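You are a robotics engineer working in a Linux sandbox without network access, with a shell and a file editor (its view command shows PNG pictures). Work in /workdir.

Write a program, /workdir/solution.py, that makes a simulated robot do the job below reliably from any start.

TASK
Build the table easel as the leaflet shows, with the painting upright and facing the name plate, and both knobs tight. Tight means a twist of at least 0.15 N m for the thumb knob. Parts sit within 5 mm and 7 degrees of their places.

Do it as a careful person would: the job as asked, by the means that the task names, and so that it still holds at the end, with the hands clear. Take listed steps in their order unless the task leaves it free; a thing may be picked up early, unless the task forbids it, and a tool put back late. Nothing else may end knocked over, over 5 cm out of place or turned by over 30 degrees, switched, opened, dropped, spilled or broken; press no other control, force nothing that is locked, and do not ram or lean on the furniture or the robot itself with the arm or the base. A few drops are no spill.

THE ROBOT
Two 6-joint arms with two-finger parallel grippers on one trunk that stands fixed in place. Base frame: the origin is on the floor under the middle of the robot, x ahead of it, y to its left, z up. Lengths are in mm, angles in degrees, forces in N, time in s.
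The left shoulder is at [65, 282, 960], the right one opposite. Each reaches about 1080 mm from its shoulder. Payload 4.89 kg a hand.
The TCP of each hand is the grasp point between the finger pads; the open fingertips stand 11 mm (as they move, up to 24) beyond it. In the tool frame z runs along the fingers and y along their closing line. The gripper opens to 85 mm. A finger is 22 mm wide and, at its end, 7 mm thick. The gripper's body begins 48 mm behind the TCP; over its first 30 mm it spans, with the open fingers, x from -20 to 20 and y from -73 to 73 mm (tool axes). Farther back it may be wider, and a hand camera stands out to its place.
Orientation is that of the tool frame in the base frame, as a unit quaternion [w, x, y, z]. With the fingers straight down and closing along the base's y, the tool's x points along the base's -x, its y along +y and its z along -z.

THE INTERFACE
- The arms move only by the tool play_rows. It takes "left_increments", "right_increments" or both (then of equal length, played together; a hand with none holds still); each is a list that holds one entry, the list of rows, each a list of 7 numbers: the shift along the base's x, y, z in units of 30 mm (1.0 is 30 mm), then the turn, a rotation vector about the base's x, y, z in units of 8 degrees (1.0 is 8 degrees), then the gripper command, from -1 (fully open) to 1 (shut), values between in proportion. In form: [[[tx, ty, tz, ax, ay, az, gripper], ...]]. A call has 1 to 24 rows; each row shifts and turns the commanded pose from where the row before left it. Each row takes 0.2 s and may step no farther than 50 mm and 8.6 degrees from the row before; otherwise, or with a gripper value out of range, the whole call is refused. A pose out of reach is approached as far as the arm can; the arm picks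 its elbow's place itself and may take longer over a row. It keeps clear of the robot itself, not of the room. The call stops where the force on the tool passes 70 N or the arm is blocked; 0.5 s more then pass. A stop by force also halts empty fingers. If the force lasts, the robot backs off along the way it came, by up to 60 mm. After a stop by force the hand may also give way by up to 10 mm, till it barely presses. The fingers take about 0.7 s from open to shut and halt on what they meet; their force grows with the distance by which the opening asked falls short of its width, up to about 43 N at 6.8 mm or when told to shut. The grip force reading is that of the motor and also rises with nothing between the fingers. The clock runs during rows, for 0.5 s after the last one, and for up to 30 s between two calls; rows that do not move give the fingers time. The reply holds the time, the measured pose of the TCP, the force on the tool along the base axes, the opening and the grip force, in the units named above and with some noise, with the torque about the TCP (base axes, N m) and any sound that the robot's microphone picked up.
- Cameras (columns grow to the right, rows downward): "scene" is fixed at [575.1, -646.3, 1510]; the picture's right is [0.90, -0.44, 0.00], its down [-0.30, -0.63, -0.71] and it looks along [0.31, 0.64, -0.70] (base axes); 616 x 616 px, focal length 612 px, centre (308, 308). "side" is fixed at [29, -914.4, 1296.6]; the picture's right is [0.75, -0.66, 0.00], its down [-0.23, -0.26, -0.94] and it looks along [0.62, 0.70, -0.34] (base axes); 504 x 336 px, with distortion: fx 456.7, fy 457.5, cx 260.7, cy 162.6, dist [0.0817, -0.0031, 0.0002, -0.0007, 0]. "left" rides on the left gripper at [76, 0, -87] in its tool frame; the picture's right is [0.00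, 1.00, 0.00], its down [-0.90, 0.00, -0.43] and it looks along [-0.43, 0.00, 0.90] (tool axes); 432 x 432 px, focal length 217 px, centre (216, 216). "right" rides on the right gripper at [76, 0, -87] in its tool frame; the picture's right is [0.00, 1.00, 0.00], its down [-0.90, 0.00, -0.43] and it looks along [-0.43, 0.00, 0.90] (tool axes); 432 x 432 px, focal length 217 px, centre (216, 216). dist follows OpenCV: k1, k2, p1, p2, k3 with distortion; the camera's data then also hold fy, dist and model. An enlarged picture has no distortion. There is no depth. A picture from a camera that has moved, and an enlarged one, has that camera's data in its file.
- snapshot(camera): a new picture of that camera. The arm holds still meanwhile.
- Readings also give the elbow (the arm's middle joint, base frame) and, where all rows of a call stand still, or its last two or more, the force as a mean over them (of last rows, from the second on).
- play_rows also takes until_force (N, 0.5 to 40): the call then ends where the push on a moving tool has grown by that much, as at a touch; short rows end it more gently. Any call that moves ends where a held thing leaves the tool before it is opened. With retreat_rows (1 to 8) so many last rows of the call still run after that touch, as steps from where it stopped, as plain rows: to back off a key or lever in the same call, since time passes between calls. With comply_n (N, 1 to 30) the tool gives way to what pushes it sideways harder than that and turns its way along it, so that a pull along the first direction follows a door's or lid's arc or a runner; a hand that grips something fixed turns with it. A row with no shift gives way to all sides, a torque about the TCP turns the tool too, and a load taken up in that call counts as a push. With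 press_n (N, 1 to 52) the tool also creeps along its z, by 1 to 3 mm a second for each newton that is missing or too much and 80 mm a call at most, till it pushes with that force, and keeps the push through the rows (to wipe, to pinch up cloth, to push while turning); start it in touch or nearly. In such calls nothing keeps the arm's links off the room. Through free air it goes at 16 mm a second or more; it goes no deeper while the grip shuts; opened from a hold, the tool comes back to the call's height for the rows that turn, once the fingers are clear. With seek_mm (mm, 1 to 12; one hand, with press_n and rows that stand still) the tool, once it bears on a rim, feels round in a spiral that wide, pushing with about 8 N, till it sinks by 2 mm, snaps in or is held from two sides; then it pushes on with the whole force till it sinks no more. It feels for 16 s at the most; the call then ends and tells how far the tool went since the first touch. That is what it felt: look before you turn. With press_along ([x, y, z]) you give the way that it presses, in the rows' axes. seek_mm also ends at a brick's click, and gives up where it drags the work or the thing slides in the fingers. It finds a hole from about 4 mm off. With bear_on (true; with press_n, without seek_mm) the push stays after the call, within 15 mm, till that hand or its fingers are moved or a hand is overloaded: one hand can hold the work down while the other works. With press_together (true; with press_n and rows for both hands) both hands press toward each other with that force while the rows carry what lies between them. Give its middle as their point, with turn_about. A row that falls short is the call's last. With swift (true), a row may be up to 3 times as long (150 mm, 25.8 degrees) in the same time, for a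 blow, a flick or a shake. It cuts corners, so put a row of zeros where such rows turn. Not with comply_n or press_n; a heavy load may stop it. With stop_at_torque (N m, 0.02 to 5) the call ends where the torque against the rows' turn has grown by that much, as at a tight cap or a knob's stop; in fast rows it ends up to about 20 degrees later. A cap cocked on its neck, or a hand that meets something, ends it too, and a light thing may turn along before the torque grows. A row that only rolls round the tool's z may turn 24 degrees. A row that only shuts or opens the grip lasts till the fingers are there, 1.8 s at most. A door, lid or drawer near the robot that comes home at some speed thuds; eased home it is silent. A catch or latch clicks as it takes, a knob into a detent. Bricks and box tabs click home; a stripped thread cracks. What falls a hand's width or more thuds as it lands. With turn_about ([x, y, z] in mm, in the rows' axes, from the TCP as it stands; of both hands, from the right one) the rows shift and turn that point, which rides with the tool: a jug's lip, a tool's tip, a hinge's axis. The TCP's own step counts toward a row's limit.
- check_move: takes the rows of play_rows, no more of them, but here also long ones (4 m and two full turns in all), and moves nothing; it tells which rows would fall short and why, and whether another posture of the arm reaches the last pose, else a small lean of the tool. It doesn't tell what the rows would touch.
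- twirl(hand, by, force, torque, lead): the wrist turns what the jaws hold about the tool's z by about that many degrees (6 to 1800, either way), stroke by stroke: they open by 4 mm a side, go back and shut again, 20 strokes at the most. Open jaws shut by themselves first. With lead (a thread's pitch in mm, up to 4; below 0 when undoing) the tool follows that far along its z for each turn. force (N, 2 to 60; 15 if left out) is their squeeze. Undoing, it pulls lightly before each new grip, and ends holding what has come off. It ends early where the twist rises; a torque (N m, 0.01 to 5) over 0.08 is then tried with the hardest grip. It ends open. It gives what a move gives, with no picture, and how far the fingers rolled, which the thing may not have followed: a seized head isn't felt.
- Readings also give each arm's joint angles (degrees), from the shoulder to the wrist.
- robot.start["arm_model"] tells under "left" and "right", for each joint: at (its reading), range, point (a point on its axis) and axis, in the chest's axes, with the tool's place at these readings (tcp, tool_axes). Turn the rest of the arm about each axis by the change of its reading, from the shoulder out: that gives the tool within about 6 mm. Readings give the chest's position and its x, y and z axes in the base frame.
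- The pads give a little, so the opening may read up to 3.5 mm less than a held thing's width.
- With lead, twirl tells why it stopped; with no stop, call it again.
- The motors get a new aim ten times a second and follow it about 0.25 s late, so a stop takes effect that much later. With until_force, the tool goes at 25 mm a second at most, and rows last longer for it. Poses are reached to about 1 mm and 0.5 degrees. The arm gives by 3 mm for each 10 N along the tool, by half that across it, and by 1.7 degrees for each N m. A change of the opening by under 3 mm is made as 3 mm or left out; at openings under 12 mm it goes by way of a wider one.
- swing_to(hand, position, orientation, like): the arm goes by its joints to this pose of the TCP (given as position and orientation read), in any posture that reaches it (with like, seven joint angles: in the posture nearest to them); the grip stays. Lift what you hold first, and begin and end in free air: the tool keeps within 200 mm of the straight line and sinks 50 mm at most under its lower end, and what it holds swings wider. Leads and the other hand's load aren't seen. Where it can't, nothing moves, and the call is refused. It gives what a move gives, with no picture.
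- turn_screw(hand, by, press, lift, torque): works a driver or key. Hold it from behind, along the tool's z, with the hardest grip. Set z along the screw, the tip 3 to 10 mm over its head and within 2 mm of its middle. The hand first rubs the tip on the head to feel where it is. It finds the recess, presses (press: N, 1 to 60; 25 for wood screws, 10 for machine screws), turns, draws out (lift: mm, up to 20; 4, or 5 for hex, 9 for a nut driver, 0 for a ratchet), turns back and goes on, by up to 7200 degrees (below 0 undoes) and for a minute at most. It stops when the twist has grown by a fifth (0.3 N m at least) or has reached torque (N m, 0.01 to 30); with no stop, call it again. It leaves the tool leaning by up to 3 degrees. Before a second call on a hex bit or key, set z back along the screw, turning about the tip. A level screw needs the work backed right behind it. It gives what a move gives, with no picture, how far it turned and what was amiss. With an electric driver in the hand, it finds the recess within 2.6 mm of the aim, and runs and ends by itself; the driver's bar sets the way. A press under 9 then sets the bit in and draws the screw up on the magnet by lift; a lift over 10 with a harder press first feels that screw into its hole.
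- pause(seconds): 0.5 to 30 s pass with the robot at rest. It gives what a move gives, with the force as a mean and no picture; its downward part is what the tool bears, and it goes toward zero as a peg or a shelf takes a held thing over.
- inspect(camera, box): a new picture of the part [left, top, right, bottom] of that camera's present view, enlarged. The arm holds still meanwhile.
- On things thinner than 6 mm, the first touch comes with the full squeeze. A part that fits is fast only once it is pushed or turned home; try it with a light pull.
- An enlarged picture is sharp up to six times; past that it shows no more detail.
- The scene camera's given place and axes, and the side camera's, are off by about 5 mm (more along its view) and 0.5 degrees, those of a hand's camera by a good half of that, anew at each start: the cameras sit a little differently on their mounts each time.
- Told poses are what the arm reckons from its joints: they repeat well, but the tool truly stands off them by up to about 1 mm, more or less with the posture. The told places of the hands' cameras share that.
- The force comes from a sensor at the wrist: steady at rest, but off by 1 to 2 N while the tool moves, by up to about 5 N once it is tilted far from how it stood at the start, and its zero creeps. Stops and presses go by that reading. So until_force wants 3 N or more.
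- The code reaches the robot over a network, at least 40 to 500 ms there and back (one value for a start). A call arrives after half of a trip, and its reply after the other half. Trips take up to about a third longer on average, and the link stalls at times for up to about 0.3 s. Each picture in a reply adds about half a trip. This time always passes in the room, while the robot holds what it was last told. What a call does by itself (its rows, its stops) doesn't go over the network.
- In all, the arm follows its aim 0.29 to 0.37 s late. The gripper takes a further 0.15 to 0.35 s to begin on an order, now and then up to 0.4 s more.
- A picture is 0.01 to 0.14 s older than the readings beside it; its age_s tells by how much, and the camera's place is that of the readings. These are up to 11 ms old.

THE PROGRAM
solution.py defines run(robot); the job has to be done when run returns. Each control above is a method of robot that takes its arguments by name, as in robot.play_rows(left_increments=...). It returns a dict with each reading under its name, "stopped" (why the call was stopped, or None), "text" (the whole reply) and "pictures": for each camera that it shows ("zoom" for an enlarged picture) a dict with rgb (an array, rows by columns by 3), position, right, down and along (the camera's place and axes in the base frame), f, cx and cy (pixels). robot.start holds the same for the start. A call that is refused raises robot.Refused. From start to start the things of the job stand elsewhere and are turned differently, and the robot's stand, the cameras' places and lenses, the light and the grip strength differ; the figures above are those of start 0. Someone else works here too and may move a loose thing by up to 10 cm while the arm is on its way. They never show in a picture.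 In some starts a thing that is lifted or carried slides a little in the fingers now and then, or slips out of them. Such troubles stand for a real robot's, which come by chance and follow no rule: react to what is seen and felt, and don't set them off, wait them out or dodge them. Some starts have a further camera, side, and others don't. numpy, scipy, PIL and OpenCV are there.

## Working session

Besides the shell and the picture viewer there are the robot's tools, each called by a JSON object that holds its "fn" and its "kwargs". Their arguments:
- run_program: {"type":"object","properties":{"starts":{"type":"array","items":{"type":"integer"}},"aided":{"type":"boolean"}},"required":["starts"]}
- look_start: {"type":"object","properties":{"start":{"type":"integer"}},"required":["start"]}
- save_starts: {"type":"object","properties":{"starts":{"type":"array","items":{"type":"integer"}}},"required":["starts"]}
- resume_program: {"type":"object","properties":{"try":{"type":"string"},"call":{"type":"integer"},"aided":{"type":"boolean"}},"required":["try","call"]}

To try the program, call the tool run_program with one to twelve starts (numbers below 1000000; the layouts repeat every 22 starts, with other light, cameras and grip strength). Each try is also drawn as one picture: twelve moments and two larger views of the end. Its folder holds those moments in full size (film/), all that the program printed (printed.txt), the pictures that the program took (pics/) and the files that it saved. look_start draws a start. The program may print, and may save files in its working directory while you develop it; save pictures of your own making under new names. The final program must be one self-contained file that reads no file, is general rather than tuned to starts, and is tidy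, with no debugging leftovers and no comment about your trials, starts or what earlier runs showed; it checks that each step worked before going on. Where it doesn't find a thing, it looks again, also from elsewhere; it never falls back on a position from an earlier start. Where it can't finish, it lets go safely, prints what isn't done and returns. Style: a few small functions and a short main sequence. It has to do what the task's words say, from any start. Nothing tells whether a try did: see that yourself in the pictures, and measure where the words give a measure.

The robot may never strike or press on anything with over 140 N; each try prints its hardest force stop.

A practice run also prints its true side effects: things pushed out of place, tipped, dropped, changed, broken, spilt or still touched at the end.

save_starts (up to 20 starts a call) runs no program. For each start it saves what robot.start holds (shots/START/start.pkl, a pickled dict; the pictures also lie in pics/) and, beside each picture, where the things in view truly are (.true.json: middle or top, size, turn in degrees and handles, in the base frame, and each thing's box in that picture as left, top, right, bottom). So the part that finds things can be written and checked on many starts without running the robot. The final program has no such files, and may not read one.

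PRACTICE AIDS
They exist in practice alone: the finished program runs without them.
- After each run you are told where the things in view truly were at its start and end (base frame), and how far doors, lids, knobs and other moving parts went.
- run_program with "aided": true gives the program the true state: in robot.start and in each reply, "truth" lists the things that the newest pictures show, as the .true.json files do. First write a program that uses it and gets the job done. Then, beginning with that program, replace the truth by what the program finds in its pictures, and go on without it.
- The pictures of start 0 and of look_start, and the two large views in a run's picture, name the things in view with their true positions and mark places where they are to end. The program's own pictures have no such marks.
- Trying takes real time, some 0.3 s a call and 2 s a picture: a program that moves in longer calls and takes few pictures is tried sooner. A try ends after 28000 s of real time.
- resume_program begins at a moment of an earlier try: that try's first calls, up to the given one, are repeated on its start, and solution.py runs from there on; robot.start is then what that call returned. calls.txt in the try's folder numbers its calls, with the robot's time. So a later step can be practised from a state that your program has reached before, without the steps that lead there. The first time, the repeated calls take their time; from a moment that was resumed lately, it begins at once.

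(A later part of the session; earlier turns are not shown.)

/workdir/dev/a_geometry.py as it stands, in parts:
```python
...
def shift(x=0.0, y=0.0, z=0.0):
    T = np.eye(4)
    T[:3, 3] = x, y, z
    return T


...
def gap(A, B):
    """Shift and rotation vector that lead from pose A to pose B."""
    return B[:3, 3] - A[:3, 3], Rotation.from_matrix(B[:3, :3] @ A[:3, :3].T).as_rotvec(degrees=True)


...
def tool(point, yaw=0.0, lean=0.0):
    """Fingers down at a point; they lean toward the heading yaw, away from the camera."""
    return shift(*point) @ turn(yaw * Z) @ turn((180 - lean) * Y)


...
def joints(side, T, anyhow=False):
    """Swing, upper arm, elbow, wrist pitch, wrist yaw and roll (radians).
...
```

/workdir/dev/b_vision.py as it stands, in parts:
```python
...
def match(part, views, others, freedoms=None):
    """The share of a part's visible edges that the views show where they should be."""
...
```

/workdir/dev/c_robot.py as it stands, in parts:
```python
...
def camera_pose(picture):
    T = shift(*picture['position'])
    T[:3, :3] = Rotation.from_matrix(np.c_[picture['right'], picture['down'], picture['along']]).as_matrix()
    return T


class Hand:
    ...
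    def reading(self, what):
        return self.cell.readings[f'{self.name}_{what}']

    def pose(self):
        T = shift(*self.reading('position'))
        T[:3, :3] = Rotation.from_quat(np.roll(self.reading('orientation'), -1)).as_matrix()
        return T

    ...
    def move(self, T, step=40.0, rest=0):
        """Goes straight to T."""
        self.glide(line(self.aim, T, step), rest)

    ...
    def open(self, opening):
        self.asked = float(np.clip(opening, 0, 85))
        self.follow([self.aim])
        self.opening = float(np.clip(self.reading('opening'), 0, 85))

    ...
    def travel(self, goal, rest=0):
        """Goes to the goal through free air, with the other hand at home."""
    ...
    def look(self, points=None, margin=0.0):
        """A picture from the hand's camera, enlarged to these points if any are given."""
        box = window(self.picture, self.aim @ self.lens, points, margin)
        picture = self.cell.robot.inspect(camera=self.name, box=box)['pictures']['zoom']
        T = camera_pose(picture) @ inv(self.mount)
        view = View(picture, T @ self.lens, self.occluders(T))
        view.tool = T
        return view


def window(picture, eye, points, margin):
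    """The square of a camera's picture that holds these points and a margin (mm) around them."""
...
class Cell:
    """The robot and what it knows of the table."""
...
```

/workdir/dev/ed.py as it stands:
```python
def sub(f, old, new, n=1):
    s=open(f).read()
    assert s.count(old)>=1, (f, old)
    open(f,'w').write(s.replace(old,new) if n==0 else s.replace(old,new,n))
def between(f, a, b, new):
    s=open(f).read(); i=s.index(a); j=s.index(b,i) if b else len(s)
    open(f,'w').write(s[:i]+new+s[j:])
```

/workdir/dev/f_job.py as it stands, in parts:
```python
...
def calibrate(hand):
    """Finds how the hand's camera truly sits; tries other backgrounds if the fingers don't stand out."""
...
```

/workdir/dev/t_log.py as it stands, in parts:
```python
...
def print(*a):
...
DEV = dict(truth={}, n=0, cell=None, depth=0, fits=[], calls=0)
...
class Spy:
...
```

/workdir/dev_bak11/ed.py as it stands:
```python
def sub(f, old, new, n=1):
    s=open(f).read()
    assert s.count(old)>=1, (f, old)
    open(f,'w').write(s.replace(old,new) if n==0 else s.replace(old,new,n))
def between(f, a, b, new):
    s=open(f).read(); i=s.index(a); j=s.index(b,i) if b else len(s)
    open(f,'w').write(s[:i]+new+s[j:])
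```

```bash
cd /workdir/dev && cat ../runs/037_start163/pics/004_zoom.json; cat build.sh; cat > t_x.py <<'EOF'


def run(robot):
    robot = Spy(robot)
    cell = Cell(robot)
    DEV['cell'] = cell
    for hand in cell.hands:
        calibrate(hand)
    for hand in cell.hands:
        for x, y, z, yaw, lean in ((730, 300, 1080, 0, 5), (780, -18, 1000, 0, 0), (780, -18, 1000, 60, 0), (780, -18, 1000, -60, 0), (780, -18, 1000, 120, 20), (780, -18, 1000, -120, 20),
                                   (780, -18, 1000, 0, 40), (780, -18, 1000, 45, 40), (700, 100, 1000, -45, 40), (700, 100, 1000, 90, 40)):
            T = tool((x, hand.side * y, z), yaw * hand.side, lean)
            if joints(hand.side, T) is None:
                continue
            hand.travel(T, rest=2)
            for k in range(2):
                p0 = hand.pose()
                reply = robot.inspect(camera=hand.name, box=[200, 200, 280, 280])
                cell.readings.update(reply)
                p1 = hand.pose()
                C = camera_pose(reply['pictures']['zoom'])
                nominal = shift(76, 0, -87)
                f = lambda A, B: '%s %s' % gap(A, B)
                print(hand.name, (x, y, z, yaw, lean), 'pose-aim', f(hand.aim, p0), 'insp', f(p0, p1), 'cam-pose', f(p1, C @ inv(hand.mount)), 'mount', (inv(p1) @ C)[:3, 3])
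                if k == 0:
                    hand.move(shift(z=5) @ T, rest=2)
                    hand.move(T, rest=2)
    print(sorted(reply.keys()))
EOF
./build.sh t_truth.py t_log.py t_x.py
```

```text
{"position": [647.0, 500.9, 1160.0], "right": [0.0024, 1.0, 0.0019], "down": [0.8638, -0.003, 0.5038], "along": [0.5039, 0.0004, -0.8638], "f": 216.8, "cx": 216.0, "cy": 216.0, "age_s": 0.111}#!/bin/bash
cd /workdir/dev; cat [a-h]_*.py "$@" > ../solution.py; python -m py_compile ../solution.py && wc -l ../solution.py
2229 ../solution.py
```

{"fn": "run_program", "kwargs": {"starts": [163], "aided": true}}

```text
start 163: the program ran to its end; ended at 134 s after 92 calls; force stops 0; side effects: none; picture: runs/038_start163/film.png
truly, at the start (base frame, mm): easel base middle [793.0, -10.0, 755.0], turned 96.0 degrees; easel post middle [880.0, 315.0, 839.0], turned -107.0 degrees; collar middle [940.0, 36.0, 750.0], turned -105.0 degrees; easel post middle [848.0, 210.0, 839.0], turned -107.0 degrees; collar middle [908.0, 116.0, 750.0], turned -84.0 degrees; easel ledge middle [678.0, 24.0, 749.0], turned 92.0 degrees; panel painting middle [877.0, -259.0, 791.0], turned -86.0 degrees; clamp bar middle [731.0, 327.0, 748.0], turned -61.0 degrees; top rail middle [634.0, -288.0, 746.0], turned 85.0 degrees; sun crest middle [864.0, 263.0, 787.0], turned -107.0 degrees; stamped name plate middle [807.0, -264.0, 765.0], turned -86.0 degrees; thumb knob middle [994.0, -7.0, 750.0], turned 174.0 degrees; thumb knob middle [689.0, -126.0, 750.0], turned -102.0 degrees; post block middle [864.0, 263.0, 753.0], turned -107.0 degrees; panel block middle [842.0, -261.0, 749.0], turned -86.0 degrees
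truly, at the end (base frame, mm): easel base middle [793.0, -10.0, 755.0], turned 96.0 degrees; easel post middle [880.0, 315.0, 839.0], turned -107.0 degrees; collar middle [940.0, 36.0, 750.0], turned -105.0 degrees; easel post middle [848.0, 210.0, 839.0], turned -107.0 degrees; collar middle [908.0, 116.0, 750.0], turned -84.0 degrees; easel ledge middle [678.0, 24.0, 749.0], turned 92.0 degrees; panel painting middle [877.0, -259.0, 791.0], turned -86.0 degrees; clamp bar middle [731.0, 327.0, 748.0], turned -61.0 degrees; top rail middle [634.0, -288.0, 746.0], turned 85.0 degrees; sun crest middle [864.0, 263.0, 787.0], turned -107.0 degrees; stamped name plate middle [807.0, -264.0, 765.0], turned -86.0 degrees; thumb knob middle [994.0, -7.0, 750.0], turned 174.0 degrees; thumb knob middle [689.0, -126.0, 750.0], turned -102.0 degrees; panel block middle [842.0, -261.0, 749.0], turned -86.0 degrees
```

```bash
cut -c1-220 /workdir/runs/038_start163/log.txt
```

```text
left (730, 300, 1080, 0, 5) pose-aim [0.3 0.5 0. ] [0.11 0.07 0.  ] insp [0. 0. 0.] [0. 0. 0.] cam-pose [-0.09  0.07  0.11] [ 0.07  0.04 -0.06] mount [ 76.23   0.67 -86.77]
left (730, 300, 1080, 0, 5) pose-aim [0.1 0.6 0.1] [0.11 0.07 0.  ] insp [0. 0. 0.] [0. 0. 0.] cam-pose [ 0.02 -0.13  0.03] [ 0.07  0.02 -0.06] mount [ 76.13   0.47 -86.66]
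left (780, -18, 1000, 0, 0) pose-aim [-0.2 -0.2 -0.1] [-0.   -0.11  0.23] insp [0. 0. 0.] [0. 0. 0.] cam-pose [ 0.41  0.13 -0.01] [ 0.06  0.05 -0.05] mount [ 75.72   0.7  -86.65]
left (780, -18, 1000, 0, 0) pose-aim [ 0.  -0.1  0.1] [-0.   -0.11  0.23] insp [0. 0. 0.] [0. 0. 0.] cam-pose [0.22 0.03 0.  ] [ 0.07  0.04 -0.06] mount [ 75.93   0.6  -86.65]
left (780, -18, 1000, 60, 0) pose-aim [-0.1 -0.2  0.1] [0.1  0.06 0.  ] insp [0. 0. 0.] [0. 0. 0.] cam-pose [0.87 0.68 0.24] [ 0.1  -0.07 -0.02] mount [ 75.36   0.24 -86.68]
left (780, -18, 1000, 60, 0) pose-aim [-0.2 -0.1 -0.1] [0.1  0.06 0.  ] insp [0. 0. 0.] [0. 0. 0.] cam-pose [0.99 0.56 0.24] [ 0.09 -0.08 -0.03] mount [ 75.4    0.1  -86.68]
left (780, -18, 1000, -60, 0) pose-aim [-0.2 -0.4  0.4] [-0.26  0.02 -0.1 ] insp [0. 0. 0.] [0. 0. 0.] cam-pose [-0.55  0.57 -0.27] [ 0.14 -0.    0.01] mount [ 76.79   0.29 -86.49]
left (780, -18, 1000, -60, 0) pose-aim [ 0.1  0.1 -0.2] [-0.16 -0.04 -0.  ] insp [0. 0. 0.] [0. 0. 0.] cam-pose [-0.73  0.48 -0.17] [ 0.04  0.05 -0.08] mount [ 76.89   0.35 -86.51]
left (780, -18, 1000, -120, 20) pose-aim [-0.1  0.3  0. ] [-0.08 -0.1   0.07] insp [0. 0. 0.] [0. 0. 0.] cam-pose [-0.62  1.21 -0.07] [ 0.09  0.05 -0.03] mount [ 76.84  -0.4  -86.86]
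left (780, -18, 1000, -120, 20) pose-aim [-0.2  0.3  0.1] [-0.08 -0.1   0.07] insp [0. 0. 0.] [0. 0. 0.] cam-pose [-0.52  1.22 -0.1 ] [ 0.11  0.05 -0.03] mount [ 76.88  -0.31 -86.87]
left (780, -18, 1000, 0, 40) pose-aim [-0.1  0.4  0.1] [-0.11  0.12 -0.04] insp [0. 0. 0.] [0. 0. 0.] cam-pose [ 0.09 -0.14 -0.17] [ 0.11  0.04 -0.03] mount [ 76.19   0.49 -86.46]
left (780, -18, 1000, 0, 40) pose-aim [ 0.1  0.4 -0.1] [-0.11  0.23 -0.04] insp [0. 0. 0.] [0. 0. 0.] cam-pose [-0.11 -0.15  0.  ] [ 0.11 -0.06 -0.04] mount [ 76.38   0.49 -86.6 ]
left (780, -18, 1000, 45, 40) pose-aim [-0.6 -0.3  0.3] [-0.08  0.   -0.13] insp [0. 0. 0.] [0. 0. 0.] cam-pose [ 0.8   0.19 -0.1 ] [0.14 0.02 0.02] mount [ 75.86   0.09 -85.96]
left (780, -18, 1000, 45, 40) pose-aim [-0.5 -0.2  0.3] [-0.08  0.   -0.13] insp [0. 0. 0.] [0. 0. 0.] cam-pose [ 0.7   0.08 -0.11] [0.13 0.02 0.02] mount [ 75.97   0.09 -86.05]
left (700, 100, 1000, -45, 40) pose-aim [ 0.3 -0.3  0.1] [-0.25 -0.14  0.14] insp [0. 0. 0.] [0. 0. 0.] cam-pose [-0.68  0.56 -0.03] [ 0.14 -0.05 -0.03] mount [ 76.79   0.54 -87.22]
left (700, 100, 1000, -45, 40) pose-aim [-0.4  0.   0.1] [-0.2  -0.28  0.19] insp [0. 0. 0.] [0. 0. 0.] cam-pose [-0.47  0.27 -0.37] [ 0.09  0.11 -0.08] mount [ 76.63   0.62 -86.84]
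left (700, 100, 1000, 90, 40) pose-aim [-0.3 -0.3  0.2] [ 0.02 -0.03  0.08] insp [0. 0. 0.] [0. 0. 0.] cam-pose [ 0.87  0.46 -0.12] [ 0.05 -0.01 -0.06] mount [ 76.    -0.16 -86.15]
left (700, 100, 1000, 90, 40) pose-aim [-0.2 -0.2  0. ] [ 0.02 -0.03  0.08] insp [0. 0. 0.] [0. 0. 0.] cam-pose [0.87 0.45 0.04] [ 0.03 -0.01 -0.06] mount [ 75.87  -0.16 -86.3 ]
right (730, 300, 1080, 0, 5) pose-aim [ 0.   0.1 -0.7] [-0.11  0.19 -0.12] insp [0. 0. 0.] [0. 0. 0.] cam-pose [-0.19  0.03  0.4 ] [ 0.    0.04 -0.04] mount [ 75.7   -0.83 -87.76]
right (730, 300, 1080, 0, 5) pose-aim [-0.1 -0.3 -0.1] [-0.1   0.19 -0.23] insp [0. 0. 0.] [0. 0. 0.] cam-pose [-0.09  0.3   0.1 ] [-0.01  0.04  0.07] mount [ 75.62  -0.69 -87.46]
right (780, -18, 1000, 0, 0) pose-aim [-0.6  0.   0. ] [ 0.    0.11 -0.11] insp [0. 0. 0.] [0. 0. 0.] cam-pose [ 0.06 -0.03  0.28] [ 0.03 -0.02  0.06] mount [ 75.57  -1.05 -87.55]
right (780, -18, 1000, 0, 0) pose-aim [-0.4 -0.2  0.2] [ 0.    0.11 -0.11] insp [0. 0. 0.] [0. 0. 0.] cam-pose [-0.12  0.15  0.19] [ 0.02 -0.03  0.05] mount [ 75.77  -0.85 -87.45]
right (780, -18, 1000, 60, 0) pose-aim [-0.4 -0.1  0.3] [0.06 0.1  0.1 ] insp [0. 0. 0.] [0. 0. 0.] cam-pose [1.12 0.6  0.01] [0.04 0.02 0.01] mount [ 75.49   0.35 -87.37]
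right (780, -18, 1000, 60, 0) pose-aim [-0.6  0.2 -0.3] [0.06 0.1  0.1 ] insp [0. 0. 0.] [0. 0. 0.] cam-pose [1.34 0.3  0.32] [0.04 0.02 0.02] mount [ 75.13   0.37 -87.67]
right (780, -18, 1000, -60, 0) pose-aim [-0.5  0.4  0. ] [0.1  0.06 0.  ] insp [0. 0. 0.] [0. 0. 0.] cam-pose [ 0.13 -1.04  0.66] [-0.01 -0.    0.01] mount [ 76.42  -1.53 -87.98]
right (780, -18, 1000, -60, 0) pose-aim [-0.3  0.2  0. ] [0.1  0.06 0.  ] insp [0. 0. 0.] [0. 0. 0.] cam-pose [-0.15 -0.85  0.47] [-0.01 -0.01 -0.01] mount [ 76.4   -1.17 -87.78]
right (780, -18, 1000, -120, 20) pose-aim [ 0.  -0.1 -0.1] [-0.02 -0.04 -0.06] insp [0. 0. 0.] [0. 0. 0.] cam-pose [ 0.26 -1.64  0.46] [ 0.  -0.  -0.1] mount [ 76.9   -0.12 -88.26]
right (780, -18, 1000, -120, 20) pose-aim [ 0.2 -0.2 -0.1] [-0.02 -0.04 -0.06] insp [0. 0. 0.] [0. 0. 0.] cam-pose [ 0.07 -1.64  0.45] [ 0.   -0.01 -0.1 ] mount [ 76.81   0.05 -88.23]
right (780, -18, 1000, 0, 40) pose-aim [-0.1 -0.1 -0.1] [-0.08  0.12  0.22] insp [0. 0. 0.] [0. 0. 0.] cam-pose [0.39 0.04 0.18] [ 0.06 -0.    0.01] mount [ 75.19  -0.9  -87.19]
right (780, -18, 1000, 0, 40) pose-aim [-0.2  0.1 -0.2] [-0.08  0.12  0.22] insp [0. 0. 0.] [0. 0. 0.] cam-pose [ 0.48 -0.16  0.15] [0.06 0.01 0.01] mount [ 75.12  -1.1  -87.12]
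right (780, -18, 1000, 45, 40) pose-aim [-0.5  0.4 -0.2] [-0.   -0.01 -0.05] insp [0. 0. 0.] [0. 0. 0.] cam-pose [ 1.35 -0.09 -0.2 ] [ 0.03  0.07 -0.09] mount [ 74.85   0.19 -86.58]
right (780, -18, 1000, 45, 40) pose-aim [-0.4  0.5 -0.2] [-0.   -0.01 -0.05] insp [0. 0. 0.] [0. 0. 0.] cam-pose [ 1.26 -0.27 -0.21] [ 0.04  0.06 -0.09] mount [ 74.8   -0.03 -86.54]
right (700, 100, 1000, -45, 40) pose-aim [-0.9  0.2  0. ] [0.1  0.03 0.09] insp [0. 0. 0.] [0. 0. 0.] cam-pose [-0.03 -0.39  0.32] [ 0.01 -0.   -0.08] mount [ 75.62  -1.   -87.73]
right (700, 100, 1000, -45, 40) pose-aim [-0.8  0.1 -0.1] [0.1  0.03 0.09] insp [0. 0. 0.] [0. 0. 0.] cam-pose [-0.03 -0.3   0.39] [ 0.    0.02 -0.08] mount [ 75.51  -0.93 -87.76]
right (700, 100, 1000, 90, 40) pose-aim [-0.4  0.3  0.1] [-0.02 -0.18 -0.02] insp [0. 0. 0.] [0. 0. 0.] cam-pose [ 1.61 -0.49  0.05] [ 0.16  0.11 -0.09] mount [ 74.96   0.92 -87.23]
right (700, 100, 1000, 90, 40) pose-aim [-0.5  0.3 -0.1] [ 0.13 -0.18 -0.02] insp [0. 0. 0.] [0. 0. 0.] cam-pose [ 1.7  -0.58 -0.17] [ 0.01  0.12 -0.09] mount [ 75.24   1.02 -86.81]
['5.40 times; it has an f, cx and cy of its own', 'pictures', 'stopped', 'text', 'truth']
```

```bash
cd /workdir/dev && cp -r ../dev ../dev_bak12 2>/dev/null; python - <<'EOF'
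from ed import sub
sub('c_robot.py', '''        """A picture from the hand's camera, enlarged to these points if any are given."""
        box = window(self.picture, self.aim @ self.lens, points, margin)
        picture = self.cell.robot.inspect(camera=self.name, box=box)['pictures']['zoom']
        T = camera_pose(picture) @ inv(self.mount)
''', '''        """A picture from the hand's camera, enlarged to these points if any are given.

        It is placed by the arm's own reading, so that what is seen and what is reached for share one frame.
        """
        box = window(self.picture, self.aim @ self.lens, points, margin)
        picture = self.cell.robot.inspect(camera=self.name, box=box)['pictures']['zoom']
        T = camera_pose(picture) @ inv(self.mount)
        T[:3, 3] = self.reading('position')
''')
EOF
python - <<'EOF'
import glob,re,numpy as np
d=[]
for f in glob.glob('/workdir/runs/037_*/log.txt'):
    L=open(f).read().splitlines(); last=None
    for l in L:
        m=re.match(r'\s+peck above seat (\S+)',l)
        if m: last=float(m[1])
        m=re.match(r'\s+shortfall (\S+)',l)
        if m and last is not None: d.append(float(m[1])-last); last=None
d=np.array(d); print(len(d), np.percentile(d,[1,5,25,50,75,95,99]))
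EOF
grep -n "def true_lens" -A32 b_vision.py; nproc
```

```text
405 [-0.896 -0.2    0.1    0.4    1.2    3.7    8.08 ]
157:def true_lens(picture, mount):
158-    """Where a hand's camera truly sits in the tool frame, from how it sees the open fingers."""
159-    view, fingers = View(picture, mount, np.zeros((0, 4))), Part('fingers', np.eye(4))
160-    fit(fingers, [view], [], [twist(mm) for mm in (7 * X, 5 * Y, 9 * Z)])
161-    freedoms = [twist(2 * e) for e in (X, Y, Z)] + [twist(axis=0.25 * e, about=mount[:3, 3]) for e in (X, Y, Z)]
162-    quality = fit(fingers, [view], [], freedoms, noise=0.5)
163-    return inv(fingers.T) @ mount if quality > 0.7 else None
2
```

```bash
cd /workdir && grep -n -B14 -A6 "Trying" runs/037_start165/log.txt | cut -c1-200 | head -150
```

```text
1-  stock [(np.float64(1.4), 'collar 1'), (np.float64(1.3), 'post 1'), (np.float64(1.3), 'bar'), (np.float64(1.0), 'post 2')] 16 table [ 580.   -555.   1022.66  695.  ]
2-  drag base [904.61  98.43 740.3 ] 124 -> [740. -60.] 34
3-    fit#2 [17] t=54 locate base q=0.86 moved [-0.3   0.49 -0.16] [-0.01 -0.05 -0.29] err [0.22 0.88 0.14] yaw 123.6/124.0 z[740.0, 770.0]
4-    fit#3 [19] t=56 take base q=0.89 moved [0.11 0.32 0.24] [0.11 0.16 0.19] err [0.38 1.17 0.38] yaw 123.8/124.0 z[740.0, 770.0]
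5-      [23] stop: stopped in row 9 (left hand): the held thing left the tool; the comman F [0.0, -0.4, 0.8] M [0.01, -0.03, 0.02] op 0.0
6-    fit#4 [28] t=73 locate base q=0.28 moved [24.15  9.17 -0.  ] [ 0.01 -0.   -3.44] err [-129.86 -132.84   -0.  ] yaw 30.5/120.0 z[740.0, 770.0]
7-    fit#5 [30] t=75 locate base q=0.23 moved [ 14.05 -24.04   0.  ] [ -0.01  -0.   -13.3 ] err [-139.95 -166.03    0.  ] yaw 20.6/120.0 z[740.0, 770.0]
8:Trying again: the base did not follow the hand.
9-== state lost6 call 35 t 82.9 real 4
10-  stock [(np.float64(1.4), 'collar 1'), (np.float64(1.3), 'post 2'), (np.float64(1.2), 'bar'), (np.float64(0.9), 'post 1')] 16 table [ 580.   -555.   1022.66  695.  ]
11-  drag base [893.78  82.04 740.3 ] 120 -> [740. -60.] 30
12-    fit#7 [51] t=134 locate base q=0.86 moved [ 0.39  0.46 -0.13] [-0.08 -0.16 -0.33] err [0.07 0.47 0.17] yaw 120.1/120.0 z[740.0, 770.0]
13-    fit#8 [53] t=136 take base q=0.85 moved [-0.16  0.25 -0.09] [ 0.07 -0.    0.19] err [-0.09  0.7   0.08] yaw 120.3/120.0 z[740.0, 770.0]
14-      [57] stop: stopped in row 11 (left hand): the held thing left the tool; the comma F [0.6, -1.0, 1.5] M [0.02, 0.02, 0.05] op 0.0
15-    fit#9 [62] t=153 locate base q=0.29 moved [ 6.43 -4.92  0.  ] [ 0.03 -0.05 -8.08] err [-133.58 -121.93    0.  ] yaw 22.3/113.0 z[740.0, 770.0]
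16-    fit#10 [64] t=155 locate base q=0.31 moved [ 12.92 -19.08   0.38] [-0.05 -0.01 -7.76] err [-127.08 -136.07    0.38] yaw 22.6/113.0 z[740.0, 770.0]
17:Trying again: the base did not follow the hand.
18-== state lost11 call 69 t 163.6 real 6
19-      [70] off aim [ 0.8  1.1 -0.6] [-0.   -0.16  0.11] rest 2 {} F [-0.8, -0.8, -0.2]
20-  stock [(np.float64(1.5), 'collar 1'), (np.float64(1.3), 'post 1'), (np.float64(1.3), 'bar'), (np.float64(1.1), 'ledge')] 16 table [ 580.   -555.   1022.66  695.  ]
21-  drag base [880.47  57.58 740.06] 113 -> [720. -60.] 23
22-      [84] off aim [-0.16  1.32 -0.22] [-0.11 -0.14 -0.04] rest 2 {} F [-0.4, 0.1, 0.8]
23-    fit#12 [85] t=215 locate base q=0.81 moved [-0.05  0.6  -0.21] [-0.06 -0.06 -0.28] err [ 0.32  1.16 -0.15] yaw 112.5/113.0 z[740.0, 770.0]
24-    fit#13 [87] t=217 take base q=0.83 moved [ 0.75  0.61 -0.47] [ 0.08 -0.42 -0.03] err [ 0.96  1.75 -0.62] yaw 112.5/113.0 z[740.0, 770.0]
25-      [88] off aim [-0.01  1.47 -0.43] [ 0.21 -0.27 -0.17] rest 1 {} F [0.1, -0.1, 0.9]
26-      [89] off aim [-0.03  1.63  0.47] [ 0.21 -0.27 -0.17] rest 1 {'until_force': 8} F [0.1, -0.5, 0.9]
27-      [91] stop: stopped in row 12 (left hand): the held thing left the tool; the comma F [-0.4, -1.0, 1.9] M [0.06, -0.01, 0.05] op 0.0
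28-      [92] off aim [0.18 1.   3.62] [ 0.39 -0.26 -0.19] rest 1 {} F [0.2, 4.6, 7.7]
29-      [95] off aim [-0.5   0.58 -0.73] [ 0.23 -0.29 -0.19] rest 2 {} F [-0.9, -0.4, -0.9]
30-    fit#14 [96] t=235 locate base q=0.34 moved [-13.69  -8.23  -0.  ] [ -0.04  -0.06 -11.21] err [-153.71  -98.22   -0.  ] yaw 11.6/102.0 z[740.0, 770.0]
31-      [97] off aim [-0.42 -0.34 -0.84] [ 0.23 -0.29 -0.19] rest 2 {} F [-0.6, 0.4, -0.3]
32-    fit#15 [98] t=237 locate base q=0.31 moved [-13.65  -8.45   0.72] [ -0.01   0.02 -11.23] err [-153.64  -98.45    0.72] yaw 11.6/102.0 z[740.0, 770.0]
33:Trying again: the base did not follow the hand.
34-== state lost16 call 103 t 245.3 real 8
35-      [106] off aim [-1.   0.  -0.9] [ 0.12 -0.04 -0.22] rest 2 {} F [-0.7, 0.0, -0.1]
36-  stock [(np.float64(1.4), 'collar 1'), (np.float64(1.2), 'post 2'), (np.float64(1.2), 'bar'), (np.float64(1.0), 'post 1')] 16 table [ 580.   -555.   1022.66  695.  ]
37-  drag base [860.31  29.94 740.16] 102 -> [800.   0.] 57
38-      [117] off aim [-0.71 -0.84 -0.74] [-0.05  0.13  0.42] rest 2 {} F [-0.3, -0.8, -1.4]
39-    fit#17 [118] t=294 locate base q=0.93 moved [ 0.84  0.7  -0.42] [ 0.02  0.12 -0.36] err [ 1.09  0.62 -0.26] yaw 101.4/102.0 z[740.0, 770.0]
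--
288-    fit#92 [394] t=703 check_hold bar q=0.96 moved [-0.03 -0.02 -0.01] [ 0.01 -0.01 -0.02] err [ 0.16  1.67 -0.02] yaw -117.9/-118.0 z[885.0, 906.0]
289-   shortfall 14.0
290-      [396] off aim [-0.47 -1.12 -0.12] [-0.24 -0.16 -0.77] rest 2 {} F [-3.2, -2.1, -1.7]
291-      [397] stop: stopped in row 4 (left hand): the force on the tool changed by as much F [-3.1, -3.1, -0.8] M [-0.06, -0.13, 0.11] op 27.9
292-      [397] off aim [-0.48 -1.21  0.  ] [-0.07 -0.19 -0.69] rest 0 {'until_force': 8} F [-3.1, -3.1, -0.8]
293-   peck above seat 10.9
294-    fit#93 [398] t=708 check_hold bar q=0.96 moved [-0.02 -0.   -0.06] [-0.03  0.    0.05] err [-0.09  0.73 -0.41] yaw -118.6/-119.0 z[885.0, 906.0]
295-   shortfall 13.0
296-      [400] off aim [ 0.01 -1.23 -0.43] [-0.19 -0.44 -0.96] rest 2 {} F [-2.0, -2.7, -3.7]
297-      [401] stop: stopped in row 4 (left hand): the force on the tool changed by as much F [-1.9, -2.6, -2.9] M [-0.22, -0.07, 0.13] op 27.9
298-      [401] off aim [-0.18 -1.54 -0.  ] [-0.29 -0.49 -0.94] rest 0 {'until_force': 8} F [-1.9, -2.6, -2.9]
299-   peck above seat 10.5
300-    fit#94 [402] t=712 check_hold bar q=0.92 moved [-0.04 -0.01  0.02] [ 0.04 -0.02 -0.04] err [ 0.12  1.71 -0.46] yaw -119.5/-120.0 z[885.0, 906.0]
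301-   shortfall 12.8
302:Trying again: the bar does not go in.
303-      [404] off aim [-0.19  0.15  0.38] [-0.38 -0.   -0.75] rest 1 {} F [-0.9, -0.4, -1.4]
304-    fit#95 [406] t=721 check_hold bar q=0.98 moved [-0.02 -0.01 -0.02] [ 0.   -0.   -0.04] err [-0.09  1.13 -0.36] yaw 174.1/174.0 z[770.0, 787.0]
305-      [408] stop: stopped in row 7 (left hand): the force on the tool changed by as much F [-0.8, -0.5, -0.4] M [0.05, -0.07, -0.04] op 27.9
306-  put down; painting true ([801.0, 6.0, 847.0], 5, [796.0, 898.0])
307-   TILTED {'name': 'panel painting', 'centre': [801.0, 6.0, 847.0], 'size': [130.0, 6.0, 90.0], 'yaw': 60.0, 'tilt': 5, 'foot_top_z': [796.0, 898.0]}
308-== state lost96 call 415 t 733.9 real 27
--
362-    fit#114 [497] t=936 check_hold bar q=0.92 moved [ 0.02  0.04 -0.01] [-0.01 -0.02 -0.02] err [-0.39  2.16  0.63] yaw -119.0/-119.0 z[885.0, 906.0]
363-   shortfall 14.1
364-      [499] off aim [ 0.98 -1.87 -0.54] [0.07 0.33 0.5 ] rest 2 {} F [-1.7, -2.2, -0.8]
365-      [500] stop: stopped in row 5 (left hand): the force on the tool changed by as much F [-1.1, -1.7, 1.2] M [0.06, -0.07, -0.02] op 27.9
366-      [500] off aim [ 0.58 -1.77 -0.  ] [0.34 0.09 0.5 ] rest 0 {'until_force': 8} F [-1.1, -1.7, 1.2]
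367-   peck above seat 10.9
368-    fit#115 [501] t=941 check_hold bar q=0.94 moved [0.06 0.   0.12] [ 0.09 -0.04 -0.04] err [-0.17  1.66  0.6 ] yaw -118.6/-119.0 z[885.0, 906.0]
369-   shortfall 14.2
370-      [503] off aim [ 0.91 -1.46 -0.37] [-0.12  0.03  0.39] rest 2 {} F [-0.4, -3.3, -0.1]
371-      [504] stop: stopped in row 5 (left hand): the force on the tool changed by as much F [0.1, -1.9, 1.3] M [0.03, 0.04, -0.04] op 27.9
372-      [504] off aim [ 1.32 -2.47 -0.  ] [ 0.06 -0.26  0.38] rest 0 {'until_force': 8} F [0.1, -1.9, 1.3]
373-   peck above seat 11.1
374-    fit#116 [505] t=946 check_hold bar q=0.89 moved [ 0.88  1.61 -0.4 ] [-0.31  0.16 -0.06] err [1.08 3.46 1.43] yaw -118.3/-118.0 z[885.0, 906.0]
375-   shortfall 16.0
376:Trying again: the bar does not go in.
377-      [507] off aim [ 0.8  -0.67 -0.07] [0.24 0.37 0.25] rest 1 {} F [0.3, -0.1, -0.5]
378-    fit#117 [508] t=953 check_hold bar q=0.99 moved [-0.    0.05  0.  ] [0.01 0.   0.05] err [-0.24  0.48  0.46] yaw 174.3/174.0 z[766.0, 784.0]
379-      [509] off aim [ 1.13 -1.77  0.2 ] [0.14 0.14 0.29] rest 1 {} F [-0.3, 0.0, 0.0]
380-      [510] stop: stopped in row 7 (left hand): the force on the tool changed by as much F [0.8, -0.3, 0.3] M [0.01, -0.02, 0.0] op 27.9
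381-      [510] off aim [ 1.73 -1.47  0.  ] [0.02 0.03 0.29] rest 0 {'until_force': 5} F [0.8, -0.3, 0.3]
382-  put down; painting true ([800.0, 5.0, 847.0], 5, [796.0, 898.0])
--
503-    fit#150 [656] t=1233 check_hold bar q=0.95 moved [ 0.05 -0.03  0.04] [ 0.02 -0.02 -0.01] err [-0.15  1.68  0.05] yaw -118.4/-118.0 z[885.0, 906.0]
504-   shortfall 13.4
505-      [658] off aim [-0.96 -0.86 -0.51] [-0.05  0.19 -0.32] rest 2 {} F [-2.6, -2.5, -0.7]
506-      [659] stop: stopped in row 5 (left hand): the force on the tool changed by as much F [-2.0, -1.5, 1.0] M [-0.05, -0.16, 0.04] op 27.9
507-      [659] off aim [-0.86 -1.46 -0.  ] [ 0.09  0.14 -0.42] rest 0 {'until_force': 8} F [-2.0, -1.5, 1.0]
508-   peck above seat 10.9
509-    fit#151 [660] t=1238 check_hold bar q=0.97 moved [0.   0.   0.01] [-0.   -0.01  0.04] err [-0.6   1.03  0.7 ] yaw -118.7/-119.0 z[886.0, 906.0]
510-   shortfall 14.2
511-      [662] off aim [-0.68 -1.28 -0.15] [ 0.02 -0.14  0.03] rest 2 {} F [-0.6, -3.3, -1.4]
512-      [663] stop: stopped in row 5 (left hand): the force on the tool changed by as much F [0.0, -4.1, -0.2] M [0.01, -0.1, 0.01] op 27.9
513-      [663] off aim [ 0.02 -1.78 -0.  ] [ 0.02 -0.14  0.03] rest 0 {'until_force': 8} F [0.0, -4.1, -0.2]
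514-   peck above seat 11.5
515-    fit#152 [664] t=1242 check_hold bar q=0.97 moved [-0.04  0.01 -0.04] [-0.03 -0.01  0.05] err [-0.03  1.35  0.09] yaw -118.6/-119.0 z[886.0, 906.0]
516-   shortfall 13.0
517:Trying again: the bar does not go in.
518-    fit#153 [667] t=1249 check_hold bar q=0.99 moved [-0.01 -0.04  0.  ] [-0.01 -0.01 -0.04] err [0.21 0.63 1.01] yaw 174.3/174.0 z[770.0, 787.0]
519-      [668] off aim [-0.73 -1.05  0.21] [ 0.14 -0.22 -0.01] rest 1 {} F [-0.5, -0.3, -0.8]
520-      [669] stop: stopped in row 7 (left hand): the force on the tool changed by as much F [-1.0, -0.6, 0.9] M [0.1, 0.03, 0.0] op 27.9
521-      [669] off aim [-0.73 -1.05  0.  ] [ 0.14 -0.22 -0.01] rest 0 {'until_force': 5} F [-1.0, -0.6, 0.9]
522-  put down; painting true ([797.0, 5.0, 847.0], 5, [796.0, 898.0])
523-   TILTED {'name': 'panel painting', 'centre': [797.0, 5.0, 847.0], 'size': [130.0, 6.0, 90.0], 'yaw': 62.0, 'tilt': 5, 'foot_top_z': [796.0, 898.0]}
--
618-   peck above seat 0.7
619-      [817] stop: stopped in row 5 (right hand): the force on the tool changed by as muc F [-0.5, 0.9, 0.6] M [-0.1, -0.13, 0.0] op 26.0
620-   peck above seat 6.2
621-   twirl 1090.0 7 None 1781.3 [757.2, -71.6, 956.5]
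622-   twirl 910.0 6 None 1846.2 [758.0, -71.0, 955.0]
623-      [820] stop: the twist at the wrist rose to the torque asked for F [-0.6, 0.1, -0.5] M [-0.04, -0.13, 0.01] op 40.3
624-   twirl 200.0 4 the twist at the wrist rose to the torque asked for 1881.6 [757.0, -70.6, 955.0]
625-    fit#185 [824] t=1886 locate knob q=0.97 moved [-3.71  1.88  0.24] [ 0.04 -0.05 -7.53] err [0.85 0.19 0.24] yaw 23.2/-142.0 z[924.0, 944.0]
626-== state knob 2 call 824 t 1886.4 real 62
627-  pick crest left lean 15 w 12 cost 1.5 at [969.17 335.25 756.87] 64
628-      [826] off aim [-0.48  0.27  0.53] [0.03 0.44 0.12] rest 2 {} F [-0.1, 0.1, 1.1]
629-    fit#186 [827] t=1894 locate crest q=0.60 moved [0.62 0.71 0.05] [-0.16 -0.33 -3.6 ] err [0.43 1.21 0.47] yaw 60.3/-116.0 z[757.0, 818.0]
630-      [828] off aim [-0.2   0.06  0.24] [ 0.11  0.45 -0.1 ] rest 2 {} F [0.3, -0.4, 1.3]
631-    fit#187 [829] t=1896 take crest q=0.59 moved [-0.03  0.13  0.01] [-0.04 -0.08 -0.01] err [0.36 1.36 0.48] yaw 60.3/-116.0 z[757.0, 818.0]
632:Trying again: the crest is not where it was.
633-== state lost188 call 834 t 1905.3 real 62
634-      [835] off aim [-0.1  0.3  0. ] [ 0.24  0.3  -0.22] rest 2 {} F [-0.5, -0.1, 0.6]
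635-      [837] off aim [-0.4 -0.2  0.5] [ 0.35  0.3  -0.21] rest 2 {} F [-0.1, 0.3, 0.3]
636-      [839] off aim [-0.5  0.1  0.2] [ 0.35  0.3  -0.21] rest 2 {} F [0.3, 0.5, 0.5]
637-  stock [(np.float64(2.4), 'rail'), (np.float64(2.4), 'knob 2'), (np.float64(2.4), 'knob 1'), (np.float64(1.6), 'bar')] 16 table [ 580.   -555.   1022.66  695.  ]
638-  find#189 [856] far crest at [969. 336.] -> tilt 0 q 0.79 err [-1.1  0.3  1.2] true ([969.0, 335.0, 787.0], 0, 757.0) cpu 10
639-      [861] off aim [-0.5  -0.7   0.97] [ 0.02  0.23 -0.23] rest 2 {} F [0.3, -0.2, 0.7]
640-      [863] off aim [-0.3  -0.3   1.07] [0.11 0.4  0.02] rest 2 {} F [0.4, -0.4, 1.1]
641-  find#190 [864] near crest at [968. 335.] -> tilt 0 q 0.62 err [-1.2  0.2  1.5] true ([969.0, 335.0, 787.0], 0, 757.0) cpu 16
642-  pick crest left lean 30 w 12 cost 3.0 at [967.84 335.24 757.9 ] 64
643-    fit#191 [866] t=1993 locate crest q=0.63 moved [ 1.71  0.38 -0.06] [-0.25 -0.47 -3.91] err [0.3  0.76 1.39] yaw 59.7/-116.0 z[757.0, 818.0]
644-    fit#192 [868] t=1995 take crest q=0.56 moved [-0.13  0.25 -0.07] [-0.03 -0.06 -0.09] err [0.13 1.02 1.33] yaw 59.6/-116.0 z[757.0, 818.0]
645:Trying again: the crest is not where it was.
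646-== state lost193 call 873 t 2003.1 real 65
647-  stock [(np.float64(2.6), 'rail'), (np.float64(2.6), 'knob 2'), (np.float64(2.4), 'knob 1'), (np.float64(1.7), 'bar')] 16 table [ 580.   -555.   1022.66  695.  ]
648-      [888] off aim [ 0.   -0.66  0.5 ] [ 0.23  0.11 -0.34] rest 2 {} F [-0.6, 0.3, 0.7]
649-      [894] off aim [-0.1  -0.56  0.8 ] [ 0.37 -0.37 -0.14] rest 2 {} F [-1.1, 0.3, -0.4]
650-  find#194 [895] far crest at [969. 336.] -> tilt 0 q 0.79 err [-0.5 -0.   0.3] true ([969.0, 335.0, 787.0], 0, 757.0) cpu 12
651-      [896] off aim [ 0.01 -0.89  1.08] [0.22 0.04 0.05] rest 2 {} F [-0.1, -0.3, 1.5]
```

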